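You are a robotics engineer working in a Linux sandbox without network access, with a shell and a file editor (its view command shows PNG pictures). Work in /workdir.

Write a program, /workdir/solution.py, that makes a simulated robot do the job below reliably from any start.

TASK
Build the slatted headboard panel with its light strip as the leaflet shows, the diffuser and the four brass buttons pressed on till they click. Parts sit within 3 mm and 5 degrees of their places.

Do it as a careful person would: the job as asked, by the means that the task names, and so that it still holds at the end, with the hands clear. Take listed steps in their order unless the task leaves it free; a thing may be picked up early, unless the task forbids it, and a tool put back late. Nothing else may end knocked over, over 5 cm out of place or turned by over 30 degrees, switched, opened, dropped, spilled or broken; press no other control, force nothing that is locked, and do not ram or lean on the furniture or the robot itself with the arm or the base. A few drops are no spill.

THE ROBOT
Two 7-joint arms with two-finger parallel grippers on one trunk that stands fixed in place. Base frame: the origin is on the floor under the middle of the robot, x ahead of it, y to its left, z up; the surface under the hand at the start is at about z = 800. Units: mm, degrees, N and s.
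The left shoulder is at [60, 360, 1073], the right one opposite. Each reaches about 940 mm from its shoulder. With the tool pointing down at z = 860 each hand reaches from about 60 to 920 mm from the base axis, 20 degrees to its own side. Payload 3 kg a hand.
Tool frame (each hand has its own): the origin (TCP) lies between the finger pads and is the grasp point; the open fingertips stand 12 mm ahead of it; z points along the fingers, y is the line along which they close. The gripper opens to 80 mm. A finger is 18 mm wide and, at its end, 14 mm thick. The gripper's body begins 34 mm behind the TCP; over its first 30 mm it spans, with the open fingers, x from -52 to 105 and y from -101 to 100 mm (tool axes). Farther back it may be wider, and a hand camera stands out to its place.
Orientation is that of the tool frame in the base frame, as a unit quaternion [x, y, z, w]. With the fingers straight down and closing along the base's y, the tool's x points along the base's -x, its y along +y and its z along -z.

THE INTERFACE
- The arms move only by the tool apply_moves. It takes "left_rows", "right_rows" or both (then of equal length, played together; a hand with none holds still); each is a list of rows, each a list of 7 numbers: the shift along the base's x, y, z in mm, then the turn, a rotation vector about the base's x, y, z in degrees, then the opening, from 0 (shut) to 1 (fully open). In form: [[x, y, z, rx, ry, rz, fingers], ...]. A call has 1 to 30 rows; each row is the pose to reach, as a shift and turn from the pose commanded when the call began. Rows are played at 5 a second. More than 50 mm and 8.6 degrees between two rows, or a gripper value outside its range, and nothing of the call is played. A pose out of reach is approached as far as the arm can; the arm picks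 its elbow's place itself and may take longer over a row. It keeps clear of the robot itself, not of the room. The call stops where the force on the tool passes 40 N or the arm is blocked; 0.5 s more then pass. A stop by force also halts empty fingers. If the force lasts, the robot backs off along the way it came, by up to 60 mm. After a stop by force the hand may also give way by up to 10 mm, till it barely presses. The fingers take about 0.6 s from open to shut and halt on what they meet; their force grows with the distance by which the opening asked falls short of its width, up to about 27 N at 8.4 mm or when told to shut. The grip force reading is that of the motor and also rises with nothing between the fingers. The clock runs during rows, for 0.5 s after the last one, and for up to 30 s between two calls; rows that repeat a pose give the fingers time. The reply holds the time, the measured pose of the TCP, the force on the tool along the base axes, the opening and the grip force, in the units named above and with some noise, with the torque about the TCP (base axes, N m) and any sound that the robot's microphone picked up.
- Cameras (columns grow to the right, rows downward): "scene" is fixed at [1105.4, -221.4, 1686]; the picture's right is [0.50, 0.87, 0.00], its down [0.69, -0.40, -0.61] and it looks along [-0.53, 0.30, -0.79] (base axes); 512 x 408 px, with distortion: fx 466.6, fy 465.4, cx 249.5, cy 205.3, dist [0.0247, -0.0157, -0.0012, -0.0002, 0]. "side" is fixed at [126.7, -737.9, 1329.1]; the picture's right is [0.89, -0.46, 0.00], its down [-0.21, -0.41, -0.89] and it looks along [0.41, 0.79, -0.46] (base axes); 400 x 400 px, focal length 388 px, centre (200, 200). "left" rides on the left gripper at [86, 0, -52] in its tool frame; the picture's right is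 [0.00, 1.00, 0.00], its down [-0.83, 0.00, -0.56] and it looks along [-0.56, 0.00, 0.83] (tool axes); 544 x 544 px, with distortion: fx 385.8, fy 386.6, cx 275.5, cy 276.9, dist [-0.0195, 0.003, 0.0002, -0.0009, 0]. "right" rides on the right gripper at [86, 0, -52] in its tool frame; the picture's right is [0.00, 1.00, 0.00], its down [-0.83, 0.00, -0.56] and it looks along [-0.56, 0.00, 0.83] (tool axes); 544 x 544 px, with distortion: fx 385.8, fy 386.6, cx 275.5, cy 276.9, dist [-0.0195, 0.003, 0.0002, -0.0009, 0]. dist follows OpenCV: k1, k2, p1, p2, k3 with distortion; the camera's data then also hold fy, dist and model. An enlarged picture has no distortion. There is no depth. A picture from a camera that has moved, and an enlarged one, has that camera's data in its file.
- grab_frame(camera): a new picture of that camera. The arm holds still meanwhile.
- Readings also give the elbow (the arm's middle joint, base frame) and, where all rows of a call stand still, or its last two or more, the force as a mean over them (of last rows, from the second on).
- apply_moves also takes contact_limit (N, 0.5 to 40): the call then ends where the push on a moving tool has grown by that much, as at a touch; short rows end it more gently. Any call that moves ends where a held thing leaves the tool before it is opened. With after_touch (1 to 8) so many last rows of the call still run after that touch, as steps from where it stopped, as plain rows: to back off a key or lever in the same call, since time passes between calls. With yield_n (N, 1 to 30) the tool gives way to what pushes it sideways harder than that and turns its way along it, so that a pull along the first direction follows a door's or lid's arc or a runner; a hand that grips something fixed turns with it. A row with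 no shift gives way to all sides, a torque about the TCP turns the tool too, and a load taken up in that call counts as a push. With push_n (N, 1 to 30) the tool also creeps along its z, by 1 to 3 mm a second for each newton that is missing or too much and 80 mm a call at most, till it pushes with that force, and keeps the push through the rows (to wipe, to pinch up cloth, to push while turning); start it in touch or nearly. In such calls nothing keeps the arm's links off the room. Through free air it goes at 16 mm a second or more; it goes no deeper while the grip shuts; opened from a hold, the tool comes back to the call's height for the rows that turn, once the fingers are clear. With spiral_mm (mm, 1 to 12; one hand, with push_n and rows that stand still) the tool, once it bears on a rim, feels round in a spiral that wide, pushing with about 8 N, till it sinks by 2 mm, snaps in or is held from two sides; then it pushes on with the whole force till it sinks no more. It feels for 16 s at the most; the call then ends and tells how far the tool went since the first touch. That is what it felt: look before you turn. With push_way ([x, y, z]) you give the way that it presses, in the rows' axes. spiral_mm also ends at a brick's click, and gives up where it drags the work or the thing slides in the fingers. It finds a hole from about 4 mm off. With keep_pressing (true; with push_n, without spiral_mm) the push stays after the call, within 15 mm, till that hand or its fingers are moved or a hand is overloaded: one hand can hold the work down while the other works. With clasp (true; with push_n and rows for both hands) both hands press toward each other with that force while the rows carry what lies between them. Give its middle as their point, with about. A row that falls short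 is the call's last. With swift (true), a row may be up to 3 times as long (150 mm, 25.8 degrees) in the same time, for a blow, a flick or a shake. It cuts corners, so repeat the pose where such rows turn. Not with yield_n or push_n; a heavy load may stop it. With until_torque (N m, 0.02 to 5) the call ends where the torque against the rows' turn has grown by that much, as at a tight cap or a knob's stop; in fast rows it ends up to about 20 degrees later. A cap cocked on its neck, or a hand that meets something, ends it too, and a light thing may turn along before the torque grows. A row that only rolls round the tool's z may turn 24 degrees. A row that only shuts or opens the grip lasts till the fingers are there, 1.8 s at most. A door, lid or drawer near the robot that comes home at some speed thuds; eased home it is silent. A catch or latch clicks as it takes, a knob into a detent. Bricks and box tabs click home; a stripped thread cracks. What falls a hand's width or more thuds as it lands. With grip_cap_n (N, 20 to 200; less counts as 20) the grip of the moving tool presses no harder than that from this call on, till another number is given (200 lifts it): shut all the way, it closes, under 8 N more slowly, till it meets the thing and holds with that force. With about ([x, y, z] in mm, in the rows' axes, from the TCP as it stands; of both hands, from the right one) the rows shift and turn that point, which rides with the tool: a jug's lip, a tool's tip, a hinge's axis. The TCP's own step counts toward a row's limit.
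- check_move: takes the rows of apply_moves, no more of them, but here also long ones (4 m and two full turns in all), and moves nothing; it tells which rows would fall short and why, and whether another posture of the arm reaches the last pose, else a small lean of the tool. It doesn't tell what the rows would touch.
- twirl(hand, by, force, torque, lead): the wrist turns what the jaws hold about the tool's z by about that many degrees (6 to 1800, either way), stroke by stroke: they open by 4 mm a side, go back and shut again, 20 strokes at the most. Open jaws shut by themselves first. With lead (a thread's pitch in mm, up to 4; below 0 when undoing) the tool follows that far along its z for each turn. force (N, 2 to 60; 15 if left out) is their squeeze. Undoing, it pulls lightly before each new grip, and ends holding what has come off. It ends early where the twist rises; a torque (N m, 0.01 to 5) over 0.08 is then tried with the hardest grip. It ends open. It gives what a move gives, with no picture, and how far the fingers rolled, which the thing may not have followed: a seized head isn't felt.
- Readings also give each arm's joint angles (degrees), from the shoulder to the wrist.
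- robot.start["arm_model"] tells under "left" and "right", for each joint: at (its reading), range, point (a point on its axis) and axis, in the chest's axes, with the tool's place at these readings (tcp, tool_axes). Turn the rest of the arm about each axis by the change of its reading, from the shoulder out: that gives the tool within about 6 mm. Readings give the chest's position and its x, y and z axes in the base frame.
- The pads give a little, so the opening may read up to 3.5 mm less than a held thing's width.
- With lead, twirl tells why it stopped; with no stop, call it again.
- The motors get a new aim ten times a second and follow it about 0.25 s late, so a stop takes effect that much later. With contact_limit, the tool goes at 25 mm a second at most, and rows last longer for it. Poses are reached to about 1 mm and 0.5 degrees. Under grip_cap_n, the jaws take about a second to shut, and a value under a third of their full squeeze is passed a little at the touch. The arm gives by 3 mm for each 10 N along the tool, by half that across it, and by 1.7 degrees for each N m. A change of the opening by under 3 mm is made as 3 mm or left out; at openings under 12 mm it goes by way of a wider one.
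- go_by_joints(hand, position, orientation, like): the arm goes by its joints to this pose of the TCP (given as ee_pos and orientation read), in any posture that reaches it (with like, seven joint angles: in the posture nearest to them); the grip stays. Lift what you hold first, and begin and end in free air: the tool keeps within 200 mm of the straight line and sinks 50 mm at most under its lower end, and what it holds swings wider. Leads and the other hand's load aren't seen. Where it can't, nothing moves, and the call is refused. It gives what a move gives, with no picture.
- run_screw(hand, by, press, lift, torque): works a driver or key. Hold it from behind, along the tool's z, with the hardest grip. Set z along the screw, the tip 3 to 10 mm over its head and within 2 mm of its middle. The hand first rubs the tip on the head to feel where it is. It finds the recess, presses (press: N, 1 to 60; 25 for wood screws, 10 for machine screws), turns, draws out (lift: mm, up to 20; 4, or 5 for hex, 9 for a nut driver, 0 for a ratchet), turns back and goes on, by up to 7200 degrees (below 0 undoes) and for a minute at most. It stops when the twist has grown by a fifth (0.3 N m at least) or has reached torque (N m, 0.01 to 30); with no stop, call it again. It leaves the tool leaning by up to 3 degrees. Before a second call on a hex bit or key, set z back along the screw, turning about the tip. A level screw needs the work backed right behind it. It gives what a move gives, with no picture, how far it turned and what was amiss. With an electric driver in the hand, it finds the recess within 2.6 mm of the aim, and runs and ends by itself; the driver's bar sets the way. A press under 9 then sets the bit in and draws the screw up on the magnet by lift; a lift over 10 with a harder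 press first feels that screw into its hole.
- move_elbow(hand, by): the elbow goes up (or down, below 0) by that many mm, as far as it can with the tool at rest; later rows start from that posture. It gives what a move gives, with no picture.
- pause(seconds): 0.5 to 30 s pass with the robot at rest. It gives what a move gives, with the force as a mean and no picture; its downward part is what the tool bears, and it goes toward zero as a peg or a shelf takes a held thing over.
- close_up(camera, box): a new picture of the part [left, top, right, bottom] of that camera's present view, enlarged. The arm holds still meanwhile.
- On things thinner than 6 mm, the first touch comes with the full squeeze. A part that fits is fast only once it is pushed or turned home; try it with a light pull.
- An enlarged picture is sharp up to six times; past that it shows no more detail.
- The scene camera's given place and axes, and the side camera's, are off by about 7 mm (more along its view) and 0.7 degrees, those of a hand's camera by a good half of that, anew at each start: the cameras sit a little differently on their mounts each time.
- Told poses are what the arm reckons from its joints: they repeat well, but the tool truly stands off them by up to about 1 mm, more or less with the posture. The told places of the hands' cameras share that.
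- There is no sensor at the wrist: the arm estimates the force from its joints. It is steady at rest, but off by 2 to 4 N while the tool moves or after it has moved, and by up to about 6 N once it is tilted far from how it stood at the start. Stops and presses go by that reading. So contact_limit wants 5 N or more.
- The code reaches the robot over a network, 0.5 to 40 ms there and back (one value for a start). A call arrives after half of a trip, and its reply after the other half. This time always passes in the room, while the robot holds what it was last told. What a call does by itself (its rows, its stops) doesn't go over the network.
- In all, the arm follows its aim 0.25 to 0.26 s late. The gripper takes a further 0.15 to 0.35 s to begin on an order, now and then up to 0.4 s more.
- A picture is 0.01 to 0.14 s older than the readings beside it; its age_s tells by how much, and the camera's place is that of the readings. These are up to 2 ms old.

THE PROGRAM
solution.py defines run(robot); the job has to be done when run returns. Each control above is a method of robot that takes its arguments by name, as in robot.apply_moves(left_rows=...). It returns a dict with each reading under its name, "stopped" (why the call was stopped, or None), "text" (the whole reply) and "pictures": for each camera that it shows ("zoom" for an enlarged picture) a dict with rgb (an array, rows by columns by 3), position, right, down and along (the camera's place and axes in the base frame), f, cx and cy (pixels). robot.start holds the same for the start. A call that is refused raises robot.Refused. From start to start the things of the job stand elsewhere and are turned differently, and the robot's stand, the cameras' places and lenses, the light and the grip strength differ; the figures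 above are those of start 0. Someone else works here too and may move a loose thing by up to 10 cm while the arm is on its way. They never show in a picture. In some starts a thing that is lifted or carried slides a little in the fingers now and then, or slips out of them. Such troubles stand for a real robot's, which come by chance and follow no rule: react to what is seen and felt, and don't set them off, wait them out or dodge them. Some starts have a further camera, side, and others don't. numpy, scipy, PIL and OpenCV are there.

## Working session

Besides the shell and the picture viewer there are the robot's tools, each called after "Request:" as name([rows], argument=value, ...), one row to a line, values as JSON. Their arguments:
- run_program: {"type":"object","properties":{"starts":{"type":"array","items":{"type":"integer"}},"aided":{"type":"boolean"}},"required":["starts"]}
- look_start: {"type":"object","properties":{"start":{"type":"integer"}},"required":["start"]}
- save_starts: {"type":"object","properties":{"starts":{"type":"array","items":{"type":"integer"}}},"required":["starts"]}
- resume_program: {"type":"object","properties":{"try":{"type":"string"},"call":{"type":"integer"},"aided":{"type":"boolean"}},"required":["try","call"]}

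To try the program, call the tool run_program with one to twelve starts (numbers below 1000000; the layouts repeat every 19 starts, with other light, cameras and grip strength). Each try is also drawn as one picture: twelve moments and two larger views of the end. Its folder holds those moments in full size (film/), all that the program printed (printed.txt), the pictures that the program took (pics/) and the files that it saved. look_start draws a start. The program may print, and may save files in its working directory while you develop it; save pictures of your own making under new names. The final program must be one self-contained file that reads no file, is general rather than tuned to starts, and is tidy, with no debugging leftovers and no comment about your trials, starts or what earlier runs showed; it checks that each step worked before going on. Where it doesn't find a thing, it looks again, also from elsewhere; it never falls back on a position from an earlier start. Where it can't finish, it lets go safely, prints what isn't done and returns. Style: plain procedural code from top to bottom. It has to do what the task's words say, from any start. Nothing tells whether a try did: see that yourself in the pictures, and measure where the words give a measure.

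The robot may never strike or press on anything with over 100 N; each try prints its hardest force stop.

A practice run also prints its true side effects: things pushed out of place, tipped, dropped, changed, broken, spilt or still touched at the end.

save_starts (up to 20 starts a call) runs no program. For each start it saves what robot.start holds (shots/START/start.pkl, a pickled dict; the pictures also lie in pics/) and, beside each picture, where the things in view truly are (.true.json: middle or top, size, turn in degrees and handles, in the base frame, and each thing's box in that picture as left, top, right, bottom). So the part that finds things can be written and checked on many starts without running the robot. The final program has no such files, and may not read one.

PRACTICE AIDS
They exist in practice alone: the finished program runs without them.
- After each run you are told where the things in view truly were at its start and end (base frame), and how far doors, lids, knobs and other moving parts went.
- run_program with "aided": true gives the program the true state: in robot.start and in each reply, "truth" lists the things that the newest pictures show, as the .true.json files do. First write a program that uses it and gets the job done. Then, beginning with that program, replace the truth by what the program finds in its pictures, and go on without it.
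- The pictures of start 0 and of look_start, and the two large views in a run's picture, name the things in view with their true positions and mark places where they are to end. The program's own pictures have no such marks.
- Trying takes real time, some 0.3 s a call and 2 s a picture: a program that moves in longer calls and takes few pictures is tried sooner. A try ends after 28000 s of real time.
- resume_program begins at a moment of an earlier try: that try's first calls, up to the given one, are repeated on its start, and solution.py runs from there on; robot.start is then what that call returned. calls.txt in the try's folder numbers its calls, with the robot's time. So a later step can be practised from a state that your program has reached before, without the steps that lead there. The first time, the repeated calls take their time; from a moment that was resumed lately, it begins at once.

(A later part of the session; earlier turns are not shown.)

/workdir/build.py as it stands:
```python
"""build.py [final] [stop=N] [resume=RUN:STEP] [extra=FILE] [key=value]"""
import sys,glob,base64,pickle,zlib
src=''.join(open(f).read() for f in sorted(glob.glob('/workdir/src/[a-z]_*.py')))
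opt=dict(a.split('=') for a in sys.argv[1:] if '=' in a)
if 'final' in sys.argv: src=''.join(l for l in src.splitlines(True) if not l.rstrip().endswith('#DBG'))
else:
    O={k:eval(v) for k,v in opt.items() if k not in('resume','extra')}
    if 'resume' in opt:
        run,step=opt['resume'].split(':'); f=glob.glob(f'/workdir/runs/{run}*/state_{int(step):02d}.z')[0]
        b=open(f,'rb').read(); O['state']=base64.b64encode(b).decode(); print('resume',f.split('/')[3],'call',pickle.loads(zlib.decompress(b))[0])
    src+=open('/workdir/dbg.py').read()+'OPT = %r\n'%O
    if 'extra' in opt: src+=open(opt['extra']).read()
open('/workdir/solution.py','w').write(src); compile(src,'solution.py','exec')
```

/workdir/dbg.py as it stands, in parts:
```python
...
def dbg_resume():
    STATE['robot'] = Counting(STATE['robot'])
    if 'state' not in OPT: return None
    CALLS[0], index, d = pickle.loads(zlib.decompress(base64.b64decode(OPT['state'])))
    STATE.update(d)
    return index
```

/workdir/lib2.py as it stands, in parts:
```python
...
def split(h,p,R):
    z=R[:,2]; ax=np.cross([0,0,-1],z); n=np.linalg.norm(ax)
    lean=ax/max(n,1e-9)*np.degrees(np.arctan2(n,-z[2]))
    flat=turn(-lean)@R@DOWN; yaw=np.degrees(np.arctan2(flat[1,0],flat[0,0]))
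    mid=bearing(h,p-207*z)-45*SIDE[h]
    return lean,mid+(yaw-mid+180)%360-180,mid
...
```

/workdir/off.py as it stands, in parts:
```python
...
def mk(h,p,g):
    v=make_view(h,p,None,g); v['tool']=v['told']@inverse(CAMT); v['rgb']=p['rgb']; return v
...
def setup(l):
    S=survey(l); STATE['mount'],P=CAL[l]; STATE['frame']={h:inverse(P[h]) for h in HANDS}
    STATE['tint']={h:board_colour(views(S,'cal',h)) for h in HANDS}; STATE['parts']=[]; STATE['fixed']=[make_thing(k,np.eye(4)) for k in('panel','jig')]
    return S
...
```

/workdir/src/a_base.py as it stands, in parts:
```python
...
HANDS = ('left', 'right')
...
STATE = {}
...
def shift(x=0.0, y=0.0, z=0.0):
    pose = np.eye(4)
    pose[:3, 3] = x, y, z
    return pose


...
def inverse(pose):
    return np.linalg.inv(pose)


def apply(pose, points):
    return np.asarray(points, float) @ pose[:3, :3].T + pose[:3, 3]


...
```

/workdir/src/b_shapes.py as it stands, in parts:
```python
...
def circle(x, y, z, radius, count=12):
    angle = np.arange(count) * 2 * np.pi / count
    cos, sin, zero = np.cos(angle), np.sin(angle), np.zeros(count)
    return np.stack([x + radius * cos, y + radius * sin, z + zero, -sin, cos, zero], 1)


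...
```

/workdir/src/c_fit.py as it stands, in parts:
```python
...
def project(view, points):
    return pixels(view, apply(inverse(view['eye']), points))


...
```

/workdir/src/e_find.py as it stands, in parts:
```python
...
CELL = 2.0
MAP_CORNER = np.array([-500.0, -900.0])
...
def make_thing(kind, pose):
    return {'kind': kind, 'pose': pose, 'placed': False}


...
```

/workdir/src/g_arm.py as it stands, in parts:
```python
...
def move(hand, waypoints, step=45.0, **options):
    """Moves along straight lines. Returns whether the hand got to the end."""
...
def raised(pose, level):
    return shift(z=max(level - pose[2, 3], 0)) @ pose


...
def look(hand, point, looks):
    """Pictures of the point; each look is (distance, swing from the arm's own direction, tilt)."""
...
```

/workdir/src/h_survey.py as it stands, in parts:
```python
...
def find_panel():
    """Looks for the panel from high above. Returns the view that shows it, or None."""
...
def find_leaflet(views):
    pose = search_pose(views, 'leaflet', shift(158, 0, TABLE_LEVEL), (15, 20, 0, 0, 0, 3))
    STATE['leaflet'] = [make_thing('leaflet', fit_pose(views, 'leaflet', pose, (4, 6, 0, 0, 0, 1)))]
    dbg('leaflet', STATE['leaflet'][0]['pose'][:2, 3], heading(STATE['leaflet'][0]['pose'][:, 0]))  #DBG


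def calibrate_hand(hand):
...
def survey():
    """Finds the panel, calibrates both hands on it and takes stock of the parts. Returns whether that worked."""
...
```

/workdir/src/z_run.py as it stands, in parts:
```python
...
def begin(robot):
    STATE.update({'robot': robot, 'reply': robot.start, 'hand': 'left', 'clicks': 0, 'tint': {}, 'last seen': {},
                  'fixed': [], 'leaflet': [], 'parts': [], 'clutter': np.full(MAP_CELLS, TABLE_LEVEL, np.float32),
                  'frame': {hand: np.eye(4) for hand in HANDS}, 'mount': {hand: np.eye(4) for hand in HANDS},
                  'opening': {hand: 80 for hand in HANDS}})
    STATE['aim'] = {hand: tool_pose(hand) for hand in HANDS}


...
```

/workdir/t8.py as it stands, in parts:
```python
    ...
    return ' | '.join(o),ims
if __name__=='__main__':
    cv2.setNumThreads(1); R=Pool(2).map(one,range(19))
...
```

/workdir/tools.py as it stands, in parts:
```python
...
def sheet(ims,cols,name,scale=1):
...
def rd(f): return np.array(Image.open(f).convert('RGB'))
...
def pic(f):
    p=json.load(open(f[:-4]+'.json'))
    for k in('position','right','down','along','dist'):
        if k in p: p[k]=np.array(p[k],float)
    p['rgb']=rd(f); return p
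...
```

View /workdir/v/a.png

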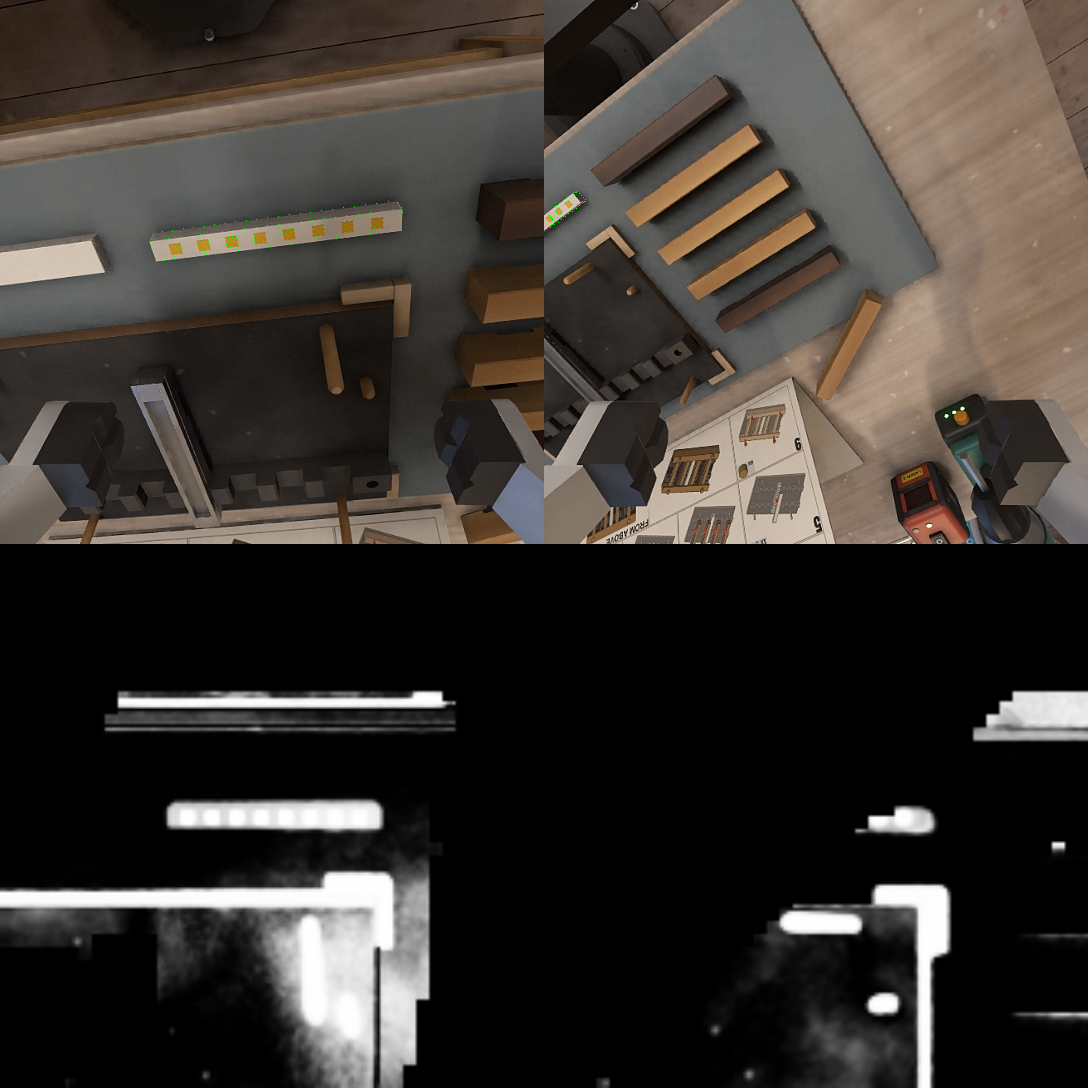

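```bash
cd /workdir; cat > d1.py <<'EOF'
from off import *
ims=[]
for l in range(19):
    S=setup(l)
    tags=sorted(set(t for t,*_ in S['log']))
    if l==0: print(tags,[ (t,h) for t,h,*_ in S['log']])
    print(l,S['C'].round(),[(t['name'][:3],*(np.array(t['centre'])-S['C']).round()[:2].astype(int).tolist(),round(t.get('yaw',t.get('turn',0)) or 0)) for t in S['T'] if (np.array(t['centre'])-S['C'])[1]>200 and abs((np.array(t['centre'])-S['C'])[1]-275)>2])
print(S['T'][0])
EOF
export OMP_NUM_THREADS=1 OPENBLAS_NUM_THREADS=1; python d1.py; python - <<'EOF'
import sys; sys.path.insert(0,'/workdir')
from tools import *
ims=[rd(f'/workdir/shots/{s}/pics/000_scene.png')[0:200,200:512] for s in range(12) if glob.glob(f'/workdir/shots/{s}/pics/000_scene.png')]
sheet(ims,4,'/workdir/v/a.png',1.2)
EOF
```

```text
Traceback (most recent call last):
  File "/workdir/d1.py", line 4, in <module>
    S=setup(l)
  File "/workdir/off.py", line 18, in setup
    S=survey(l); STATE['mount'],P=CAL[l]; STATE['frame']={h:inverse(P[h]) for h in HANDS}
TypeError: survey() takes 0 positional arguments but 1 was given
```

View /workdir/v/a.png

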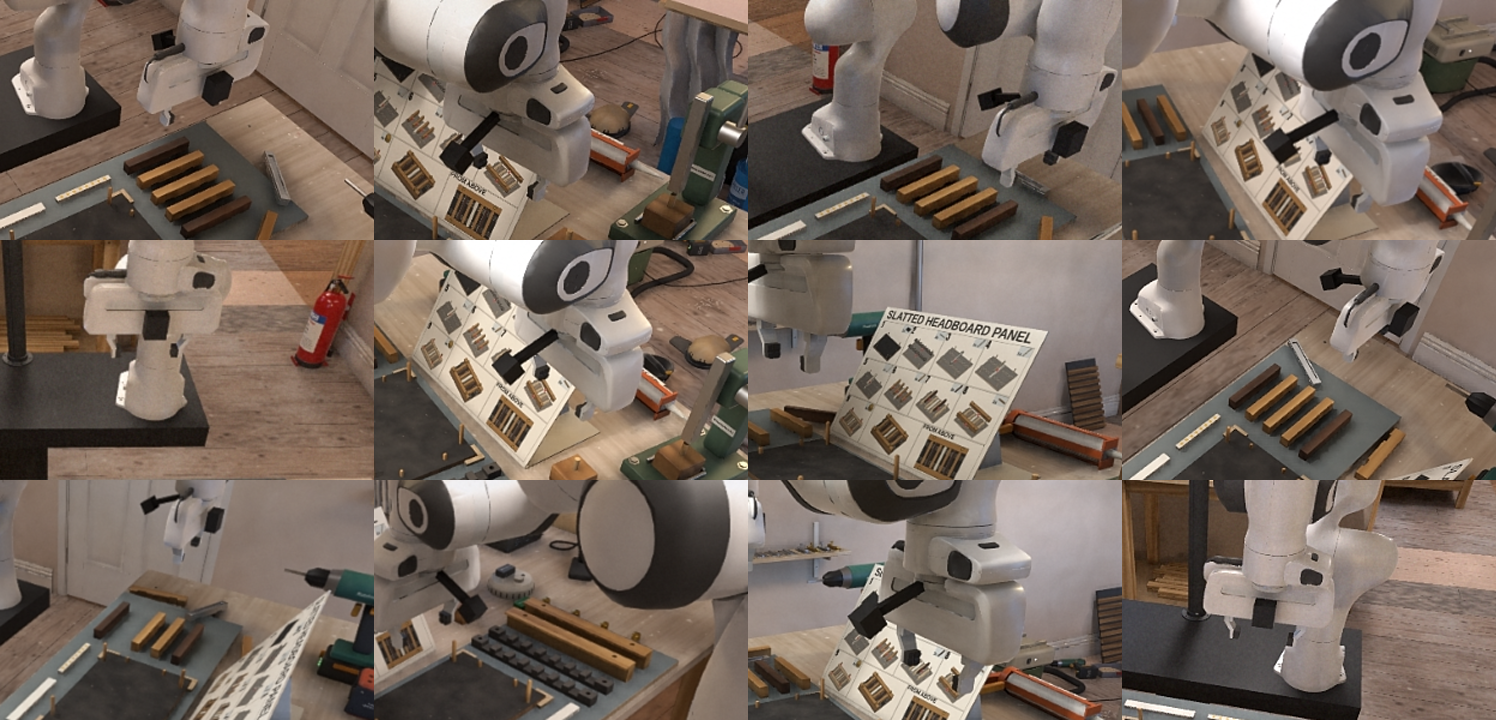

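```bash
cd /workdir; sed -i 's/S=survey(l); STATE/S=tools.survey(l); STATE/; s/^from tools import \*/import tools\nfrom tools import */' off.py; export OMP_NUM_THREADS=1 OPENBLAS_NUM_THREADS=1; python d1.py; cat > d2.py <<'EOF'
from off import *
ims=[]
for l in (0,2,3,7,8,10):
    S=setup(l)
    best=[]
    for t,h,p,g in S['log']:
        v=mk(h,p,g); q=project(v,np.array([[300,400,170.]]))[0]; z=apply(inverse(v['eye']),[300,400,170.])[2]
        if z>0 and 30<q.min() and q.max()<515: best.append(v)
    print(l,len(best))
    for v in best[:2]:
        im=v['rgb'].copy()
        for x in (250,300,350):
            for y in (350,400,450):
                a=project(v,np.array([[x,y,170.]]))[0]; cv2.circle(im,tuple(a.astype(int).tolist()),2,(255,0,0) if x==250 else (0,255,0),-1)
        ims.append(im)
sheet(ims,4,'v/a.png',0.7)
EOF
python d2.py
```

```text
['button', 'cal', 'near', 'over', 'zone'] [('over', 'left'), ('cal', 'left'), ('cal', 'left'), ('cal', 'left'), ('cal', 'left'), ('zone', 'left'), ('zone', 'left'), ('near', 'left'), ('near', 'left'), ('near', 'left'), ('near', 'left'), ('cal', 'right'), ('cal', 'right'), ('cal', 'right'), ('cal', 'right'), ('zone', 'right'), ('zone', 'right'), ('button', 'right'), ('button', 'right'), ('button', 'right'), ('button', 'right')]
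0 [580. 130. 824.] [('oak', 145, 301, -144), ('alu', 18, 459, 57)]
1 [480. -20. 824.] [('wal', -168, 339, -15), ('oak', 100, 396, -167), ('oak', 182, 248, 80), ('alu', -23, 455, -27)]
2 [480.  30. 824.] [('oak', 161, 302, -144), ('alu', -26, 449, 91)]
3 [480. 130. 824.] [('alu', -90, 449, 68)]
4 [630. 130. 824.] [('alu', -108, 400, -102)]
5 [530.  80. 824.] [('wal', -197, 369, 170), ('alu', 37, 426, 99)]
6 [580. 180. 824.] [('wal', 185, 305, 46), ('alu', -60, 459, -68)]
7 [580. -20. 824.] [('oak', 157, 326, -177), ('alu', -130, 422, -120)]
8 [630.  30. 824.] [('oak', -119, 481, -83), ('oak', 178, 306, 14), ('alu', 28, 456, 162)]
9 [630.  80. 824.] [('wal', -117, 461, 170), ('alu', 85, 420, 79)]
10 [580.  30. 824.] [('oak', 31, 440, 89), ('alu', 10, 391, -87)]
11 [530. 130. 824.] [('wal', 178, 322, 23), ('alu', -28, 470, -90)]
12 [480.  80. 824.] [('oak', -136, 407, 85), ('alu', 43, 453, 127)]
13 [530.  80. 824.] [('oak', 175, 322, 154), ('alu', 35, 460, 111)]
14 [480. -20. 824.] [('oak', 174, 328, -62), ('alu', -96, 460, 150)]
15 [580.  30. 824.] [('wal', -136, 437, -41), ('oak', 98, 321, 1), ('alu', 22, 448, 95)]
16 [430.  80. 824.] [('oak', 174, 308, -101), ('alu', 62, 424, -117)]
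17 [530. -20. 824.] [('wal', 196, 279, 45), ('oak', 85, 295, -7), ('alu', -56, 428, -104)]
18 [480.  30. 824.] [('oak', 191, 293, -101), ('alu', -78, 478, 91)]
{'name': 'notched batten', 'centre': [452.0, -170.0, 822.0], 'size': [295.0, 22.0, 20.0], 'yaw': 0.0, 'tilt': 0, 'foot_top_z': [812.0, 832.0]}
0 0
2 0
3 0
7 0
8 0
10 0Traceback (most recent call last):
  File "/workdir/d2.py", line 16, in <module>
    sheet(ims,4,'v/a.png',0.7)
    ~~~~~^^^^^^^^^^^^^^^^^^^^^
  File "/workdir/tools.py", line 12, in sheet
    h=max(i.shape[0] for i in ims); w=max(i.shape[1] for i in ims)
ValueError: max() iterable argument is empty
```

View /workdir/v/a.png

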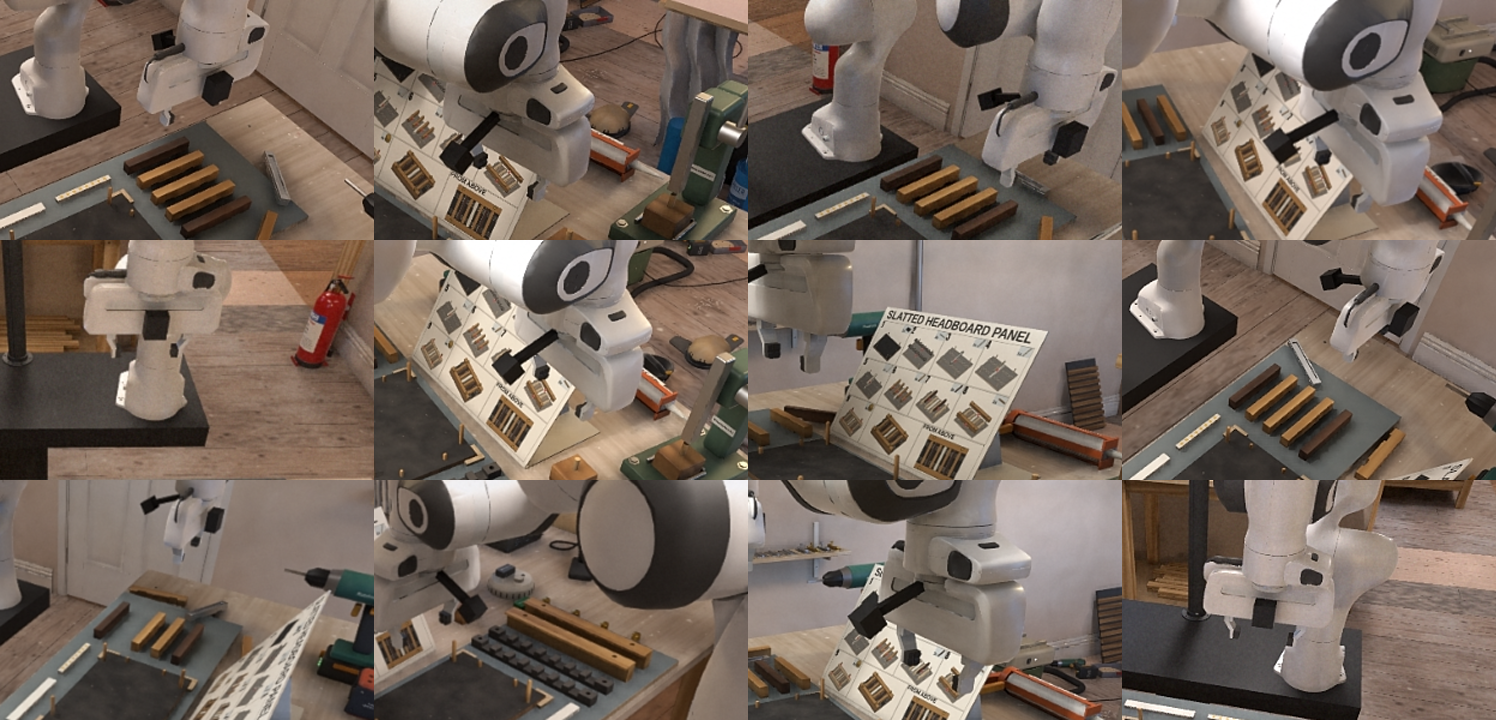

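```bash
cd /workdir; ls shots | tr '\n' ' '; cat > d2.py <<'EOF'
from off import *
def startpics(l):
    fs=[]
    for s in range(l,400,19):
        fs+=glob.glob(f'/workdir/shots/{s}/pics/000_*.png')+glob.glob(f'/workdir/runs/*_start{s}/pics/000_*.png')
    return fs
def fview(f,C):
    p=pic(f); T=shift(*p['position']-C); T[:3,:3]=np.array([p['right'],p['down'],p['along']]).T
    return {'eye':T,'focal':np.array([p['f'],p.get('fy') or p['f']]),'centre':np.array([p['cx'],p['cy']])-.5,'lens':np.array(p['dist']) if p.get('dist') is not None else np.zeros(5),'rgb':p['rgb']}
if __name__=='__main__':
  ims=[]
  for l in range(19):
    C=tools.survey(l)['C']
    for f in startpics(l):
        v=fview(f,C); P=np.array([[320,400,160.]]); q=project(v,P)[0]; z=apply(inverse(v['eye']),P)[0,2]
        H,W=v['rgb'].shape[:2]
        if z>0 and 10<q[0]<W-10 and 5<q[1]<H-10:
            x0,y0=int(q[0])-80,int(q[1])-60
            im=np.pad(v['rgb'],((100,100),(100,100),(0,0)))[y0+100:y0+260,x0+100:x0+260].copy()
            cv2.putText(im,f'{l} {f.split("/")[3][-3:]} {f[-9:-4]}',(2,155),0,0.4,(255,255,0)); cv2.circle(im,(80,60),2,(255,0,0),-1)
            ims.append(im)
  print(len(ims)); sheet(ims[:70],10,'v/a.png',1)
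EOF
python d2.py
```

```text
0 1 10 11 12 13 14 15 16 17 18 2 3 4 5 6 7 8 9 71
```

View /workdir/v/a.png

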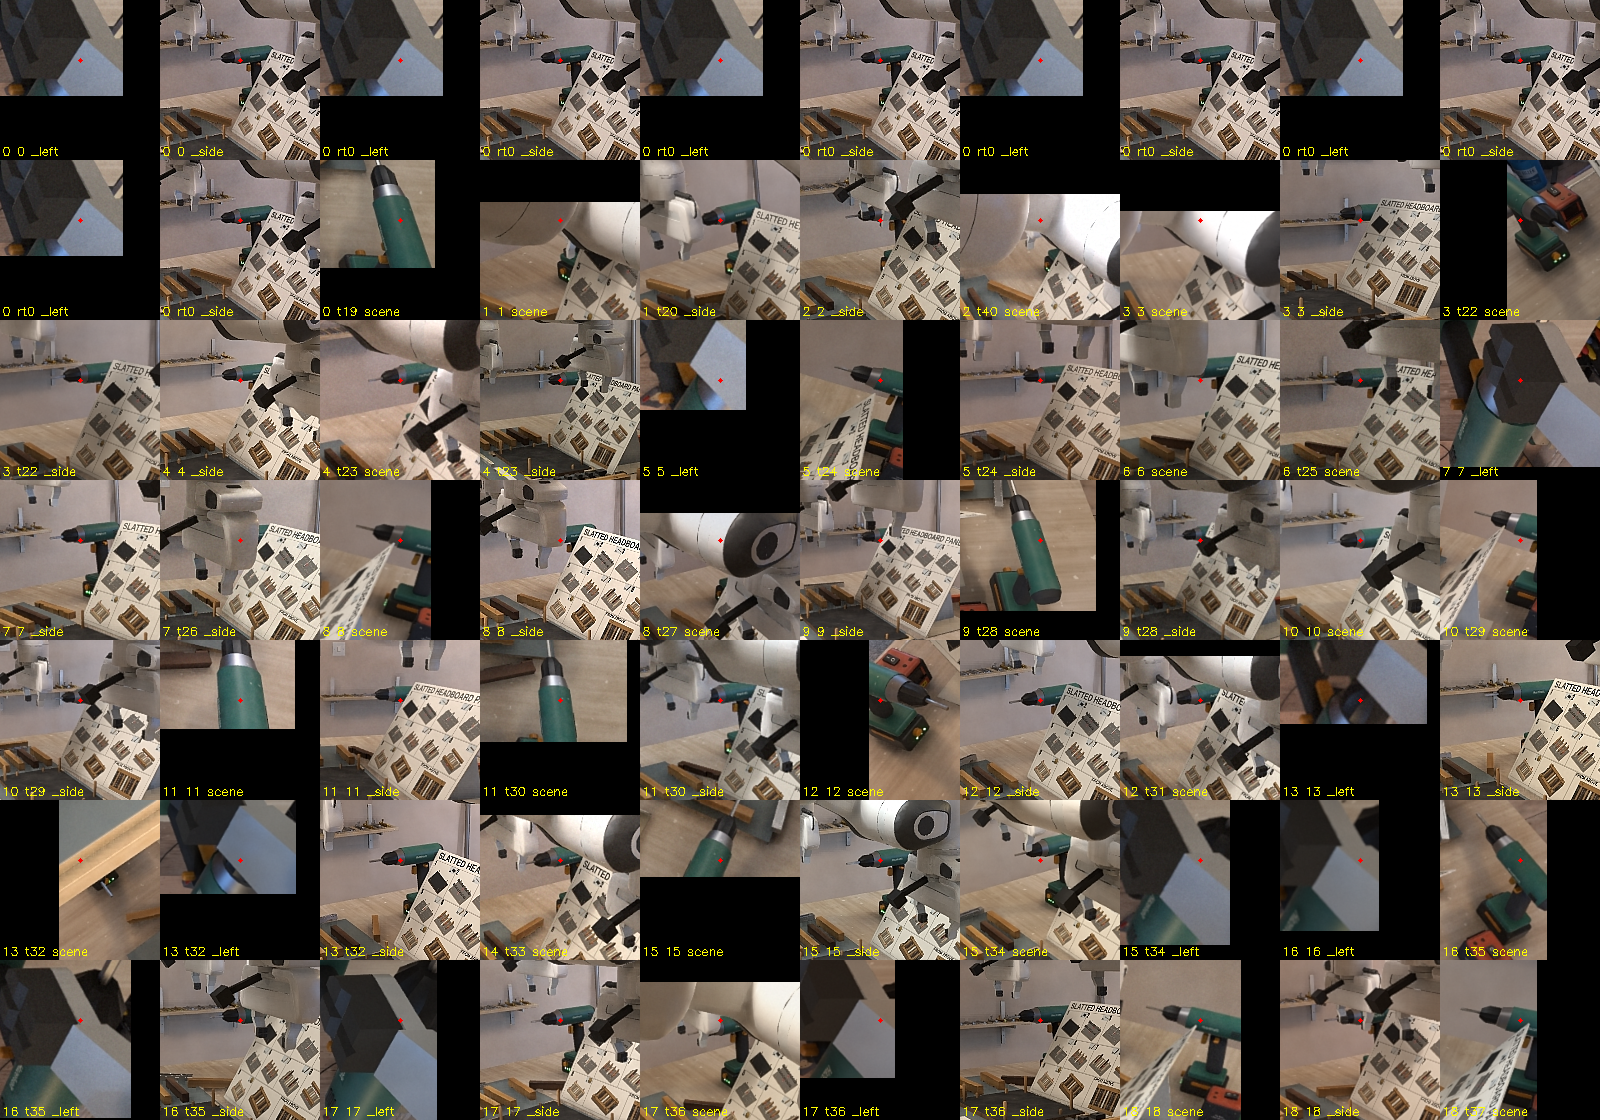

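```bash
cd /workdir; cat > d3.py <<'EOF'
from d2 import *
ims=[]
for l,keys in ((10,('10/pics/000_scene','t29/pics/000_scene')),(9,('t28/pics/000_scene','/9/pics/000_side')),(12,('12/pics/000_scene','12/pics/000_side')),(16,('t35/pics/000_scene','t35/pics/000_side')),(5,('t24/pics/000_scene','t24/pics/000_side')),(8,('/8/pics/000_scene','/8/pics/000_side'))):
    C=tools.survey(l)['C']
    for k in keys:
        f=[f for f in startpics(l) if k in f][0]; v=fview(f,C); s=3
        q=project(v,np.array([[260,395,180.]]))[0]; x0,y0=int(q[0])-65,int(q[1])-55
        im=cv2.resize(np.pad(v['rgb'],((100,100),(100,100),(0,0)))[y0+100:y0+210,x0+100:x0+230],None,fx=s,fy=s,interpolation=cv2.INTER_CUBIC)
        for x in (180,220,260,300,340):
            for y in (350,400,450):
                a=(project(v,np.array([[x,y,180.]]))[0]-[x0,y0]+.5)*s; cv2.circle(im,tuple(a.astype(int).tolist()),3,{350:(255,0,0),400:(0,255,0),450:(0,0,255)}[y],-1 if x==180 else 1)
        cv2.putText(im,f'{l} {k[-5:]}',(2,320),0,0.6,(255,255,0)); ims.append(im)
sheet(ims,4,'v/a.png',1)
EOF
python d3.py
```

```text
(no output)
```

View /workdir/v/a.png

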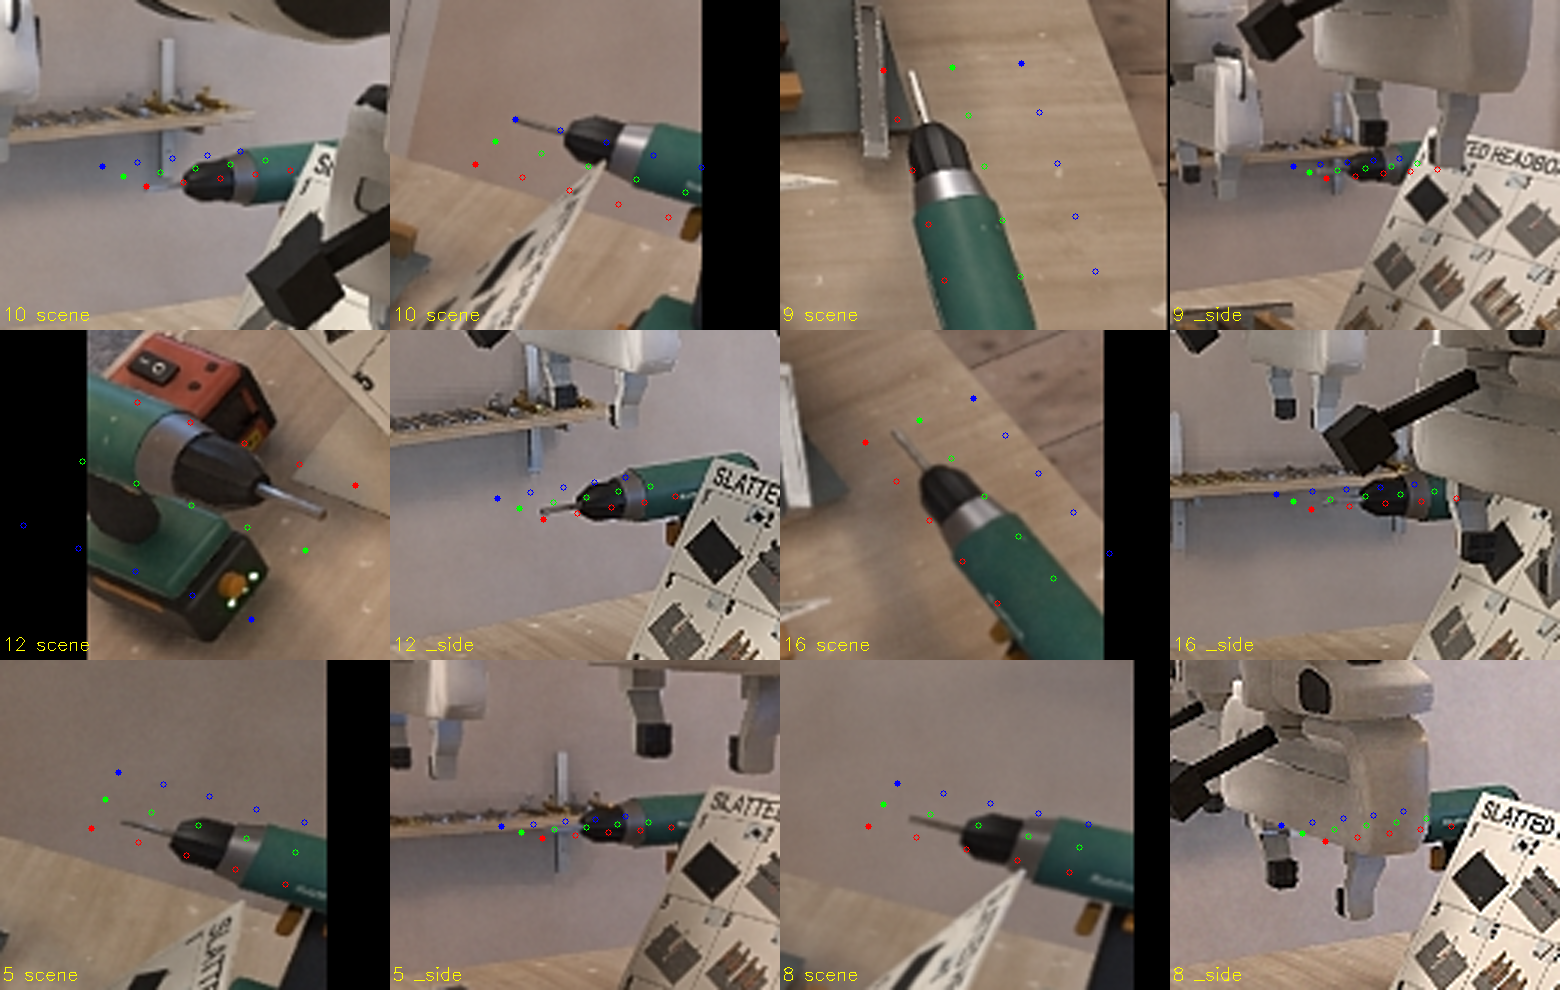

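```bash
cd /workdir; cat > x_drill.py <<'EOF'

def run(robot):
    begin(robot); dbg_resume()
    for hand in HANDS:
        move(hand, [raised(STATE['aim'][hand], 1200)])
    view = find_panel()
    STATE['fixed'] = [make_thing('panel', np.eye(4)), make_thing('jig', np.eye(4))]
    STATE['clutter'][int((170 - MAP_CORNER[0]) / CELL):] = 250
    find_leaflet([view])
    out = {}
    calibrate_hand('left')
    out['left'] = look('left', (250, 380, 180), [(300, -35, 30), (300, 35, 30)])
    calibrate_hand('right')
    out['right'] = look('right', (290, -400, 80), [(420, -35, 30), (420, 35, 30)])
    for V in out.values():
        for v in V: v['image'] = v['image'].astype(np.float16)
    pickle.dump((out, STATE['frame'], STATE['leaflet']), open('drill.pkl', 'wb'))
EOF
python build.py extra=x_drill.py
```

```text
(no output)
```

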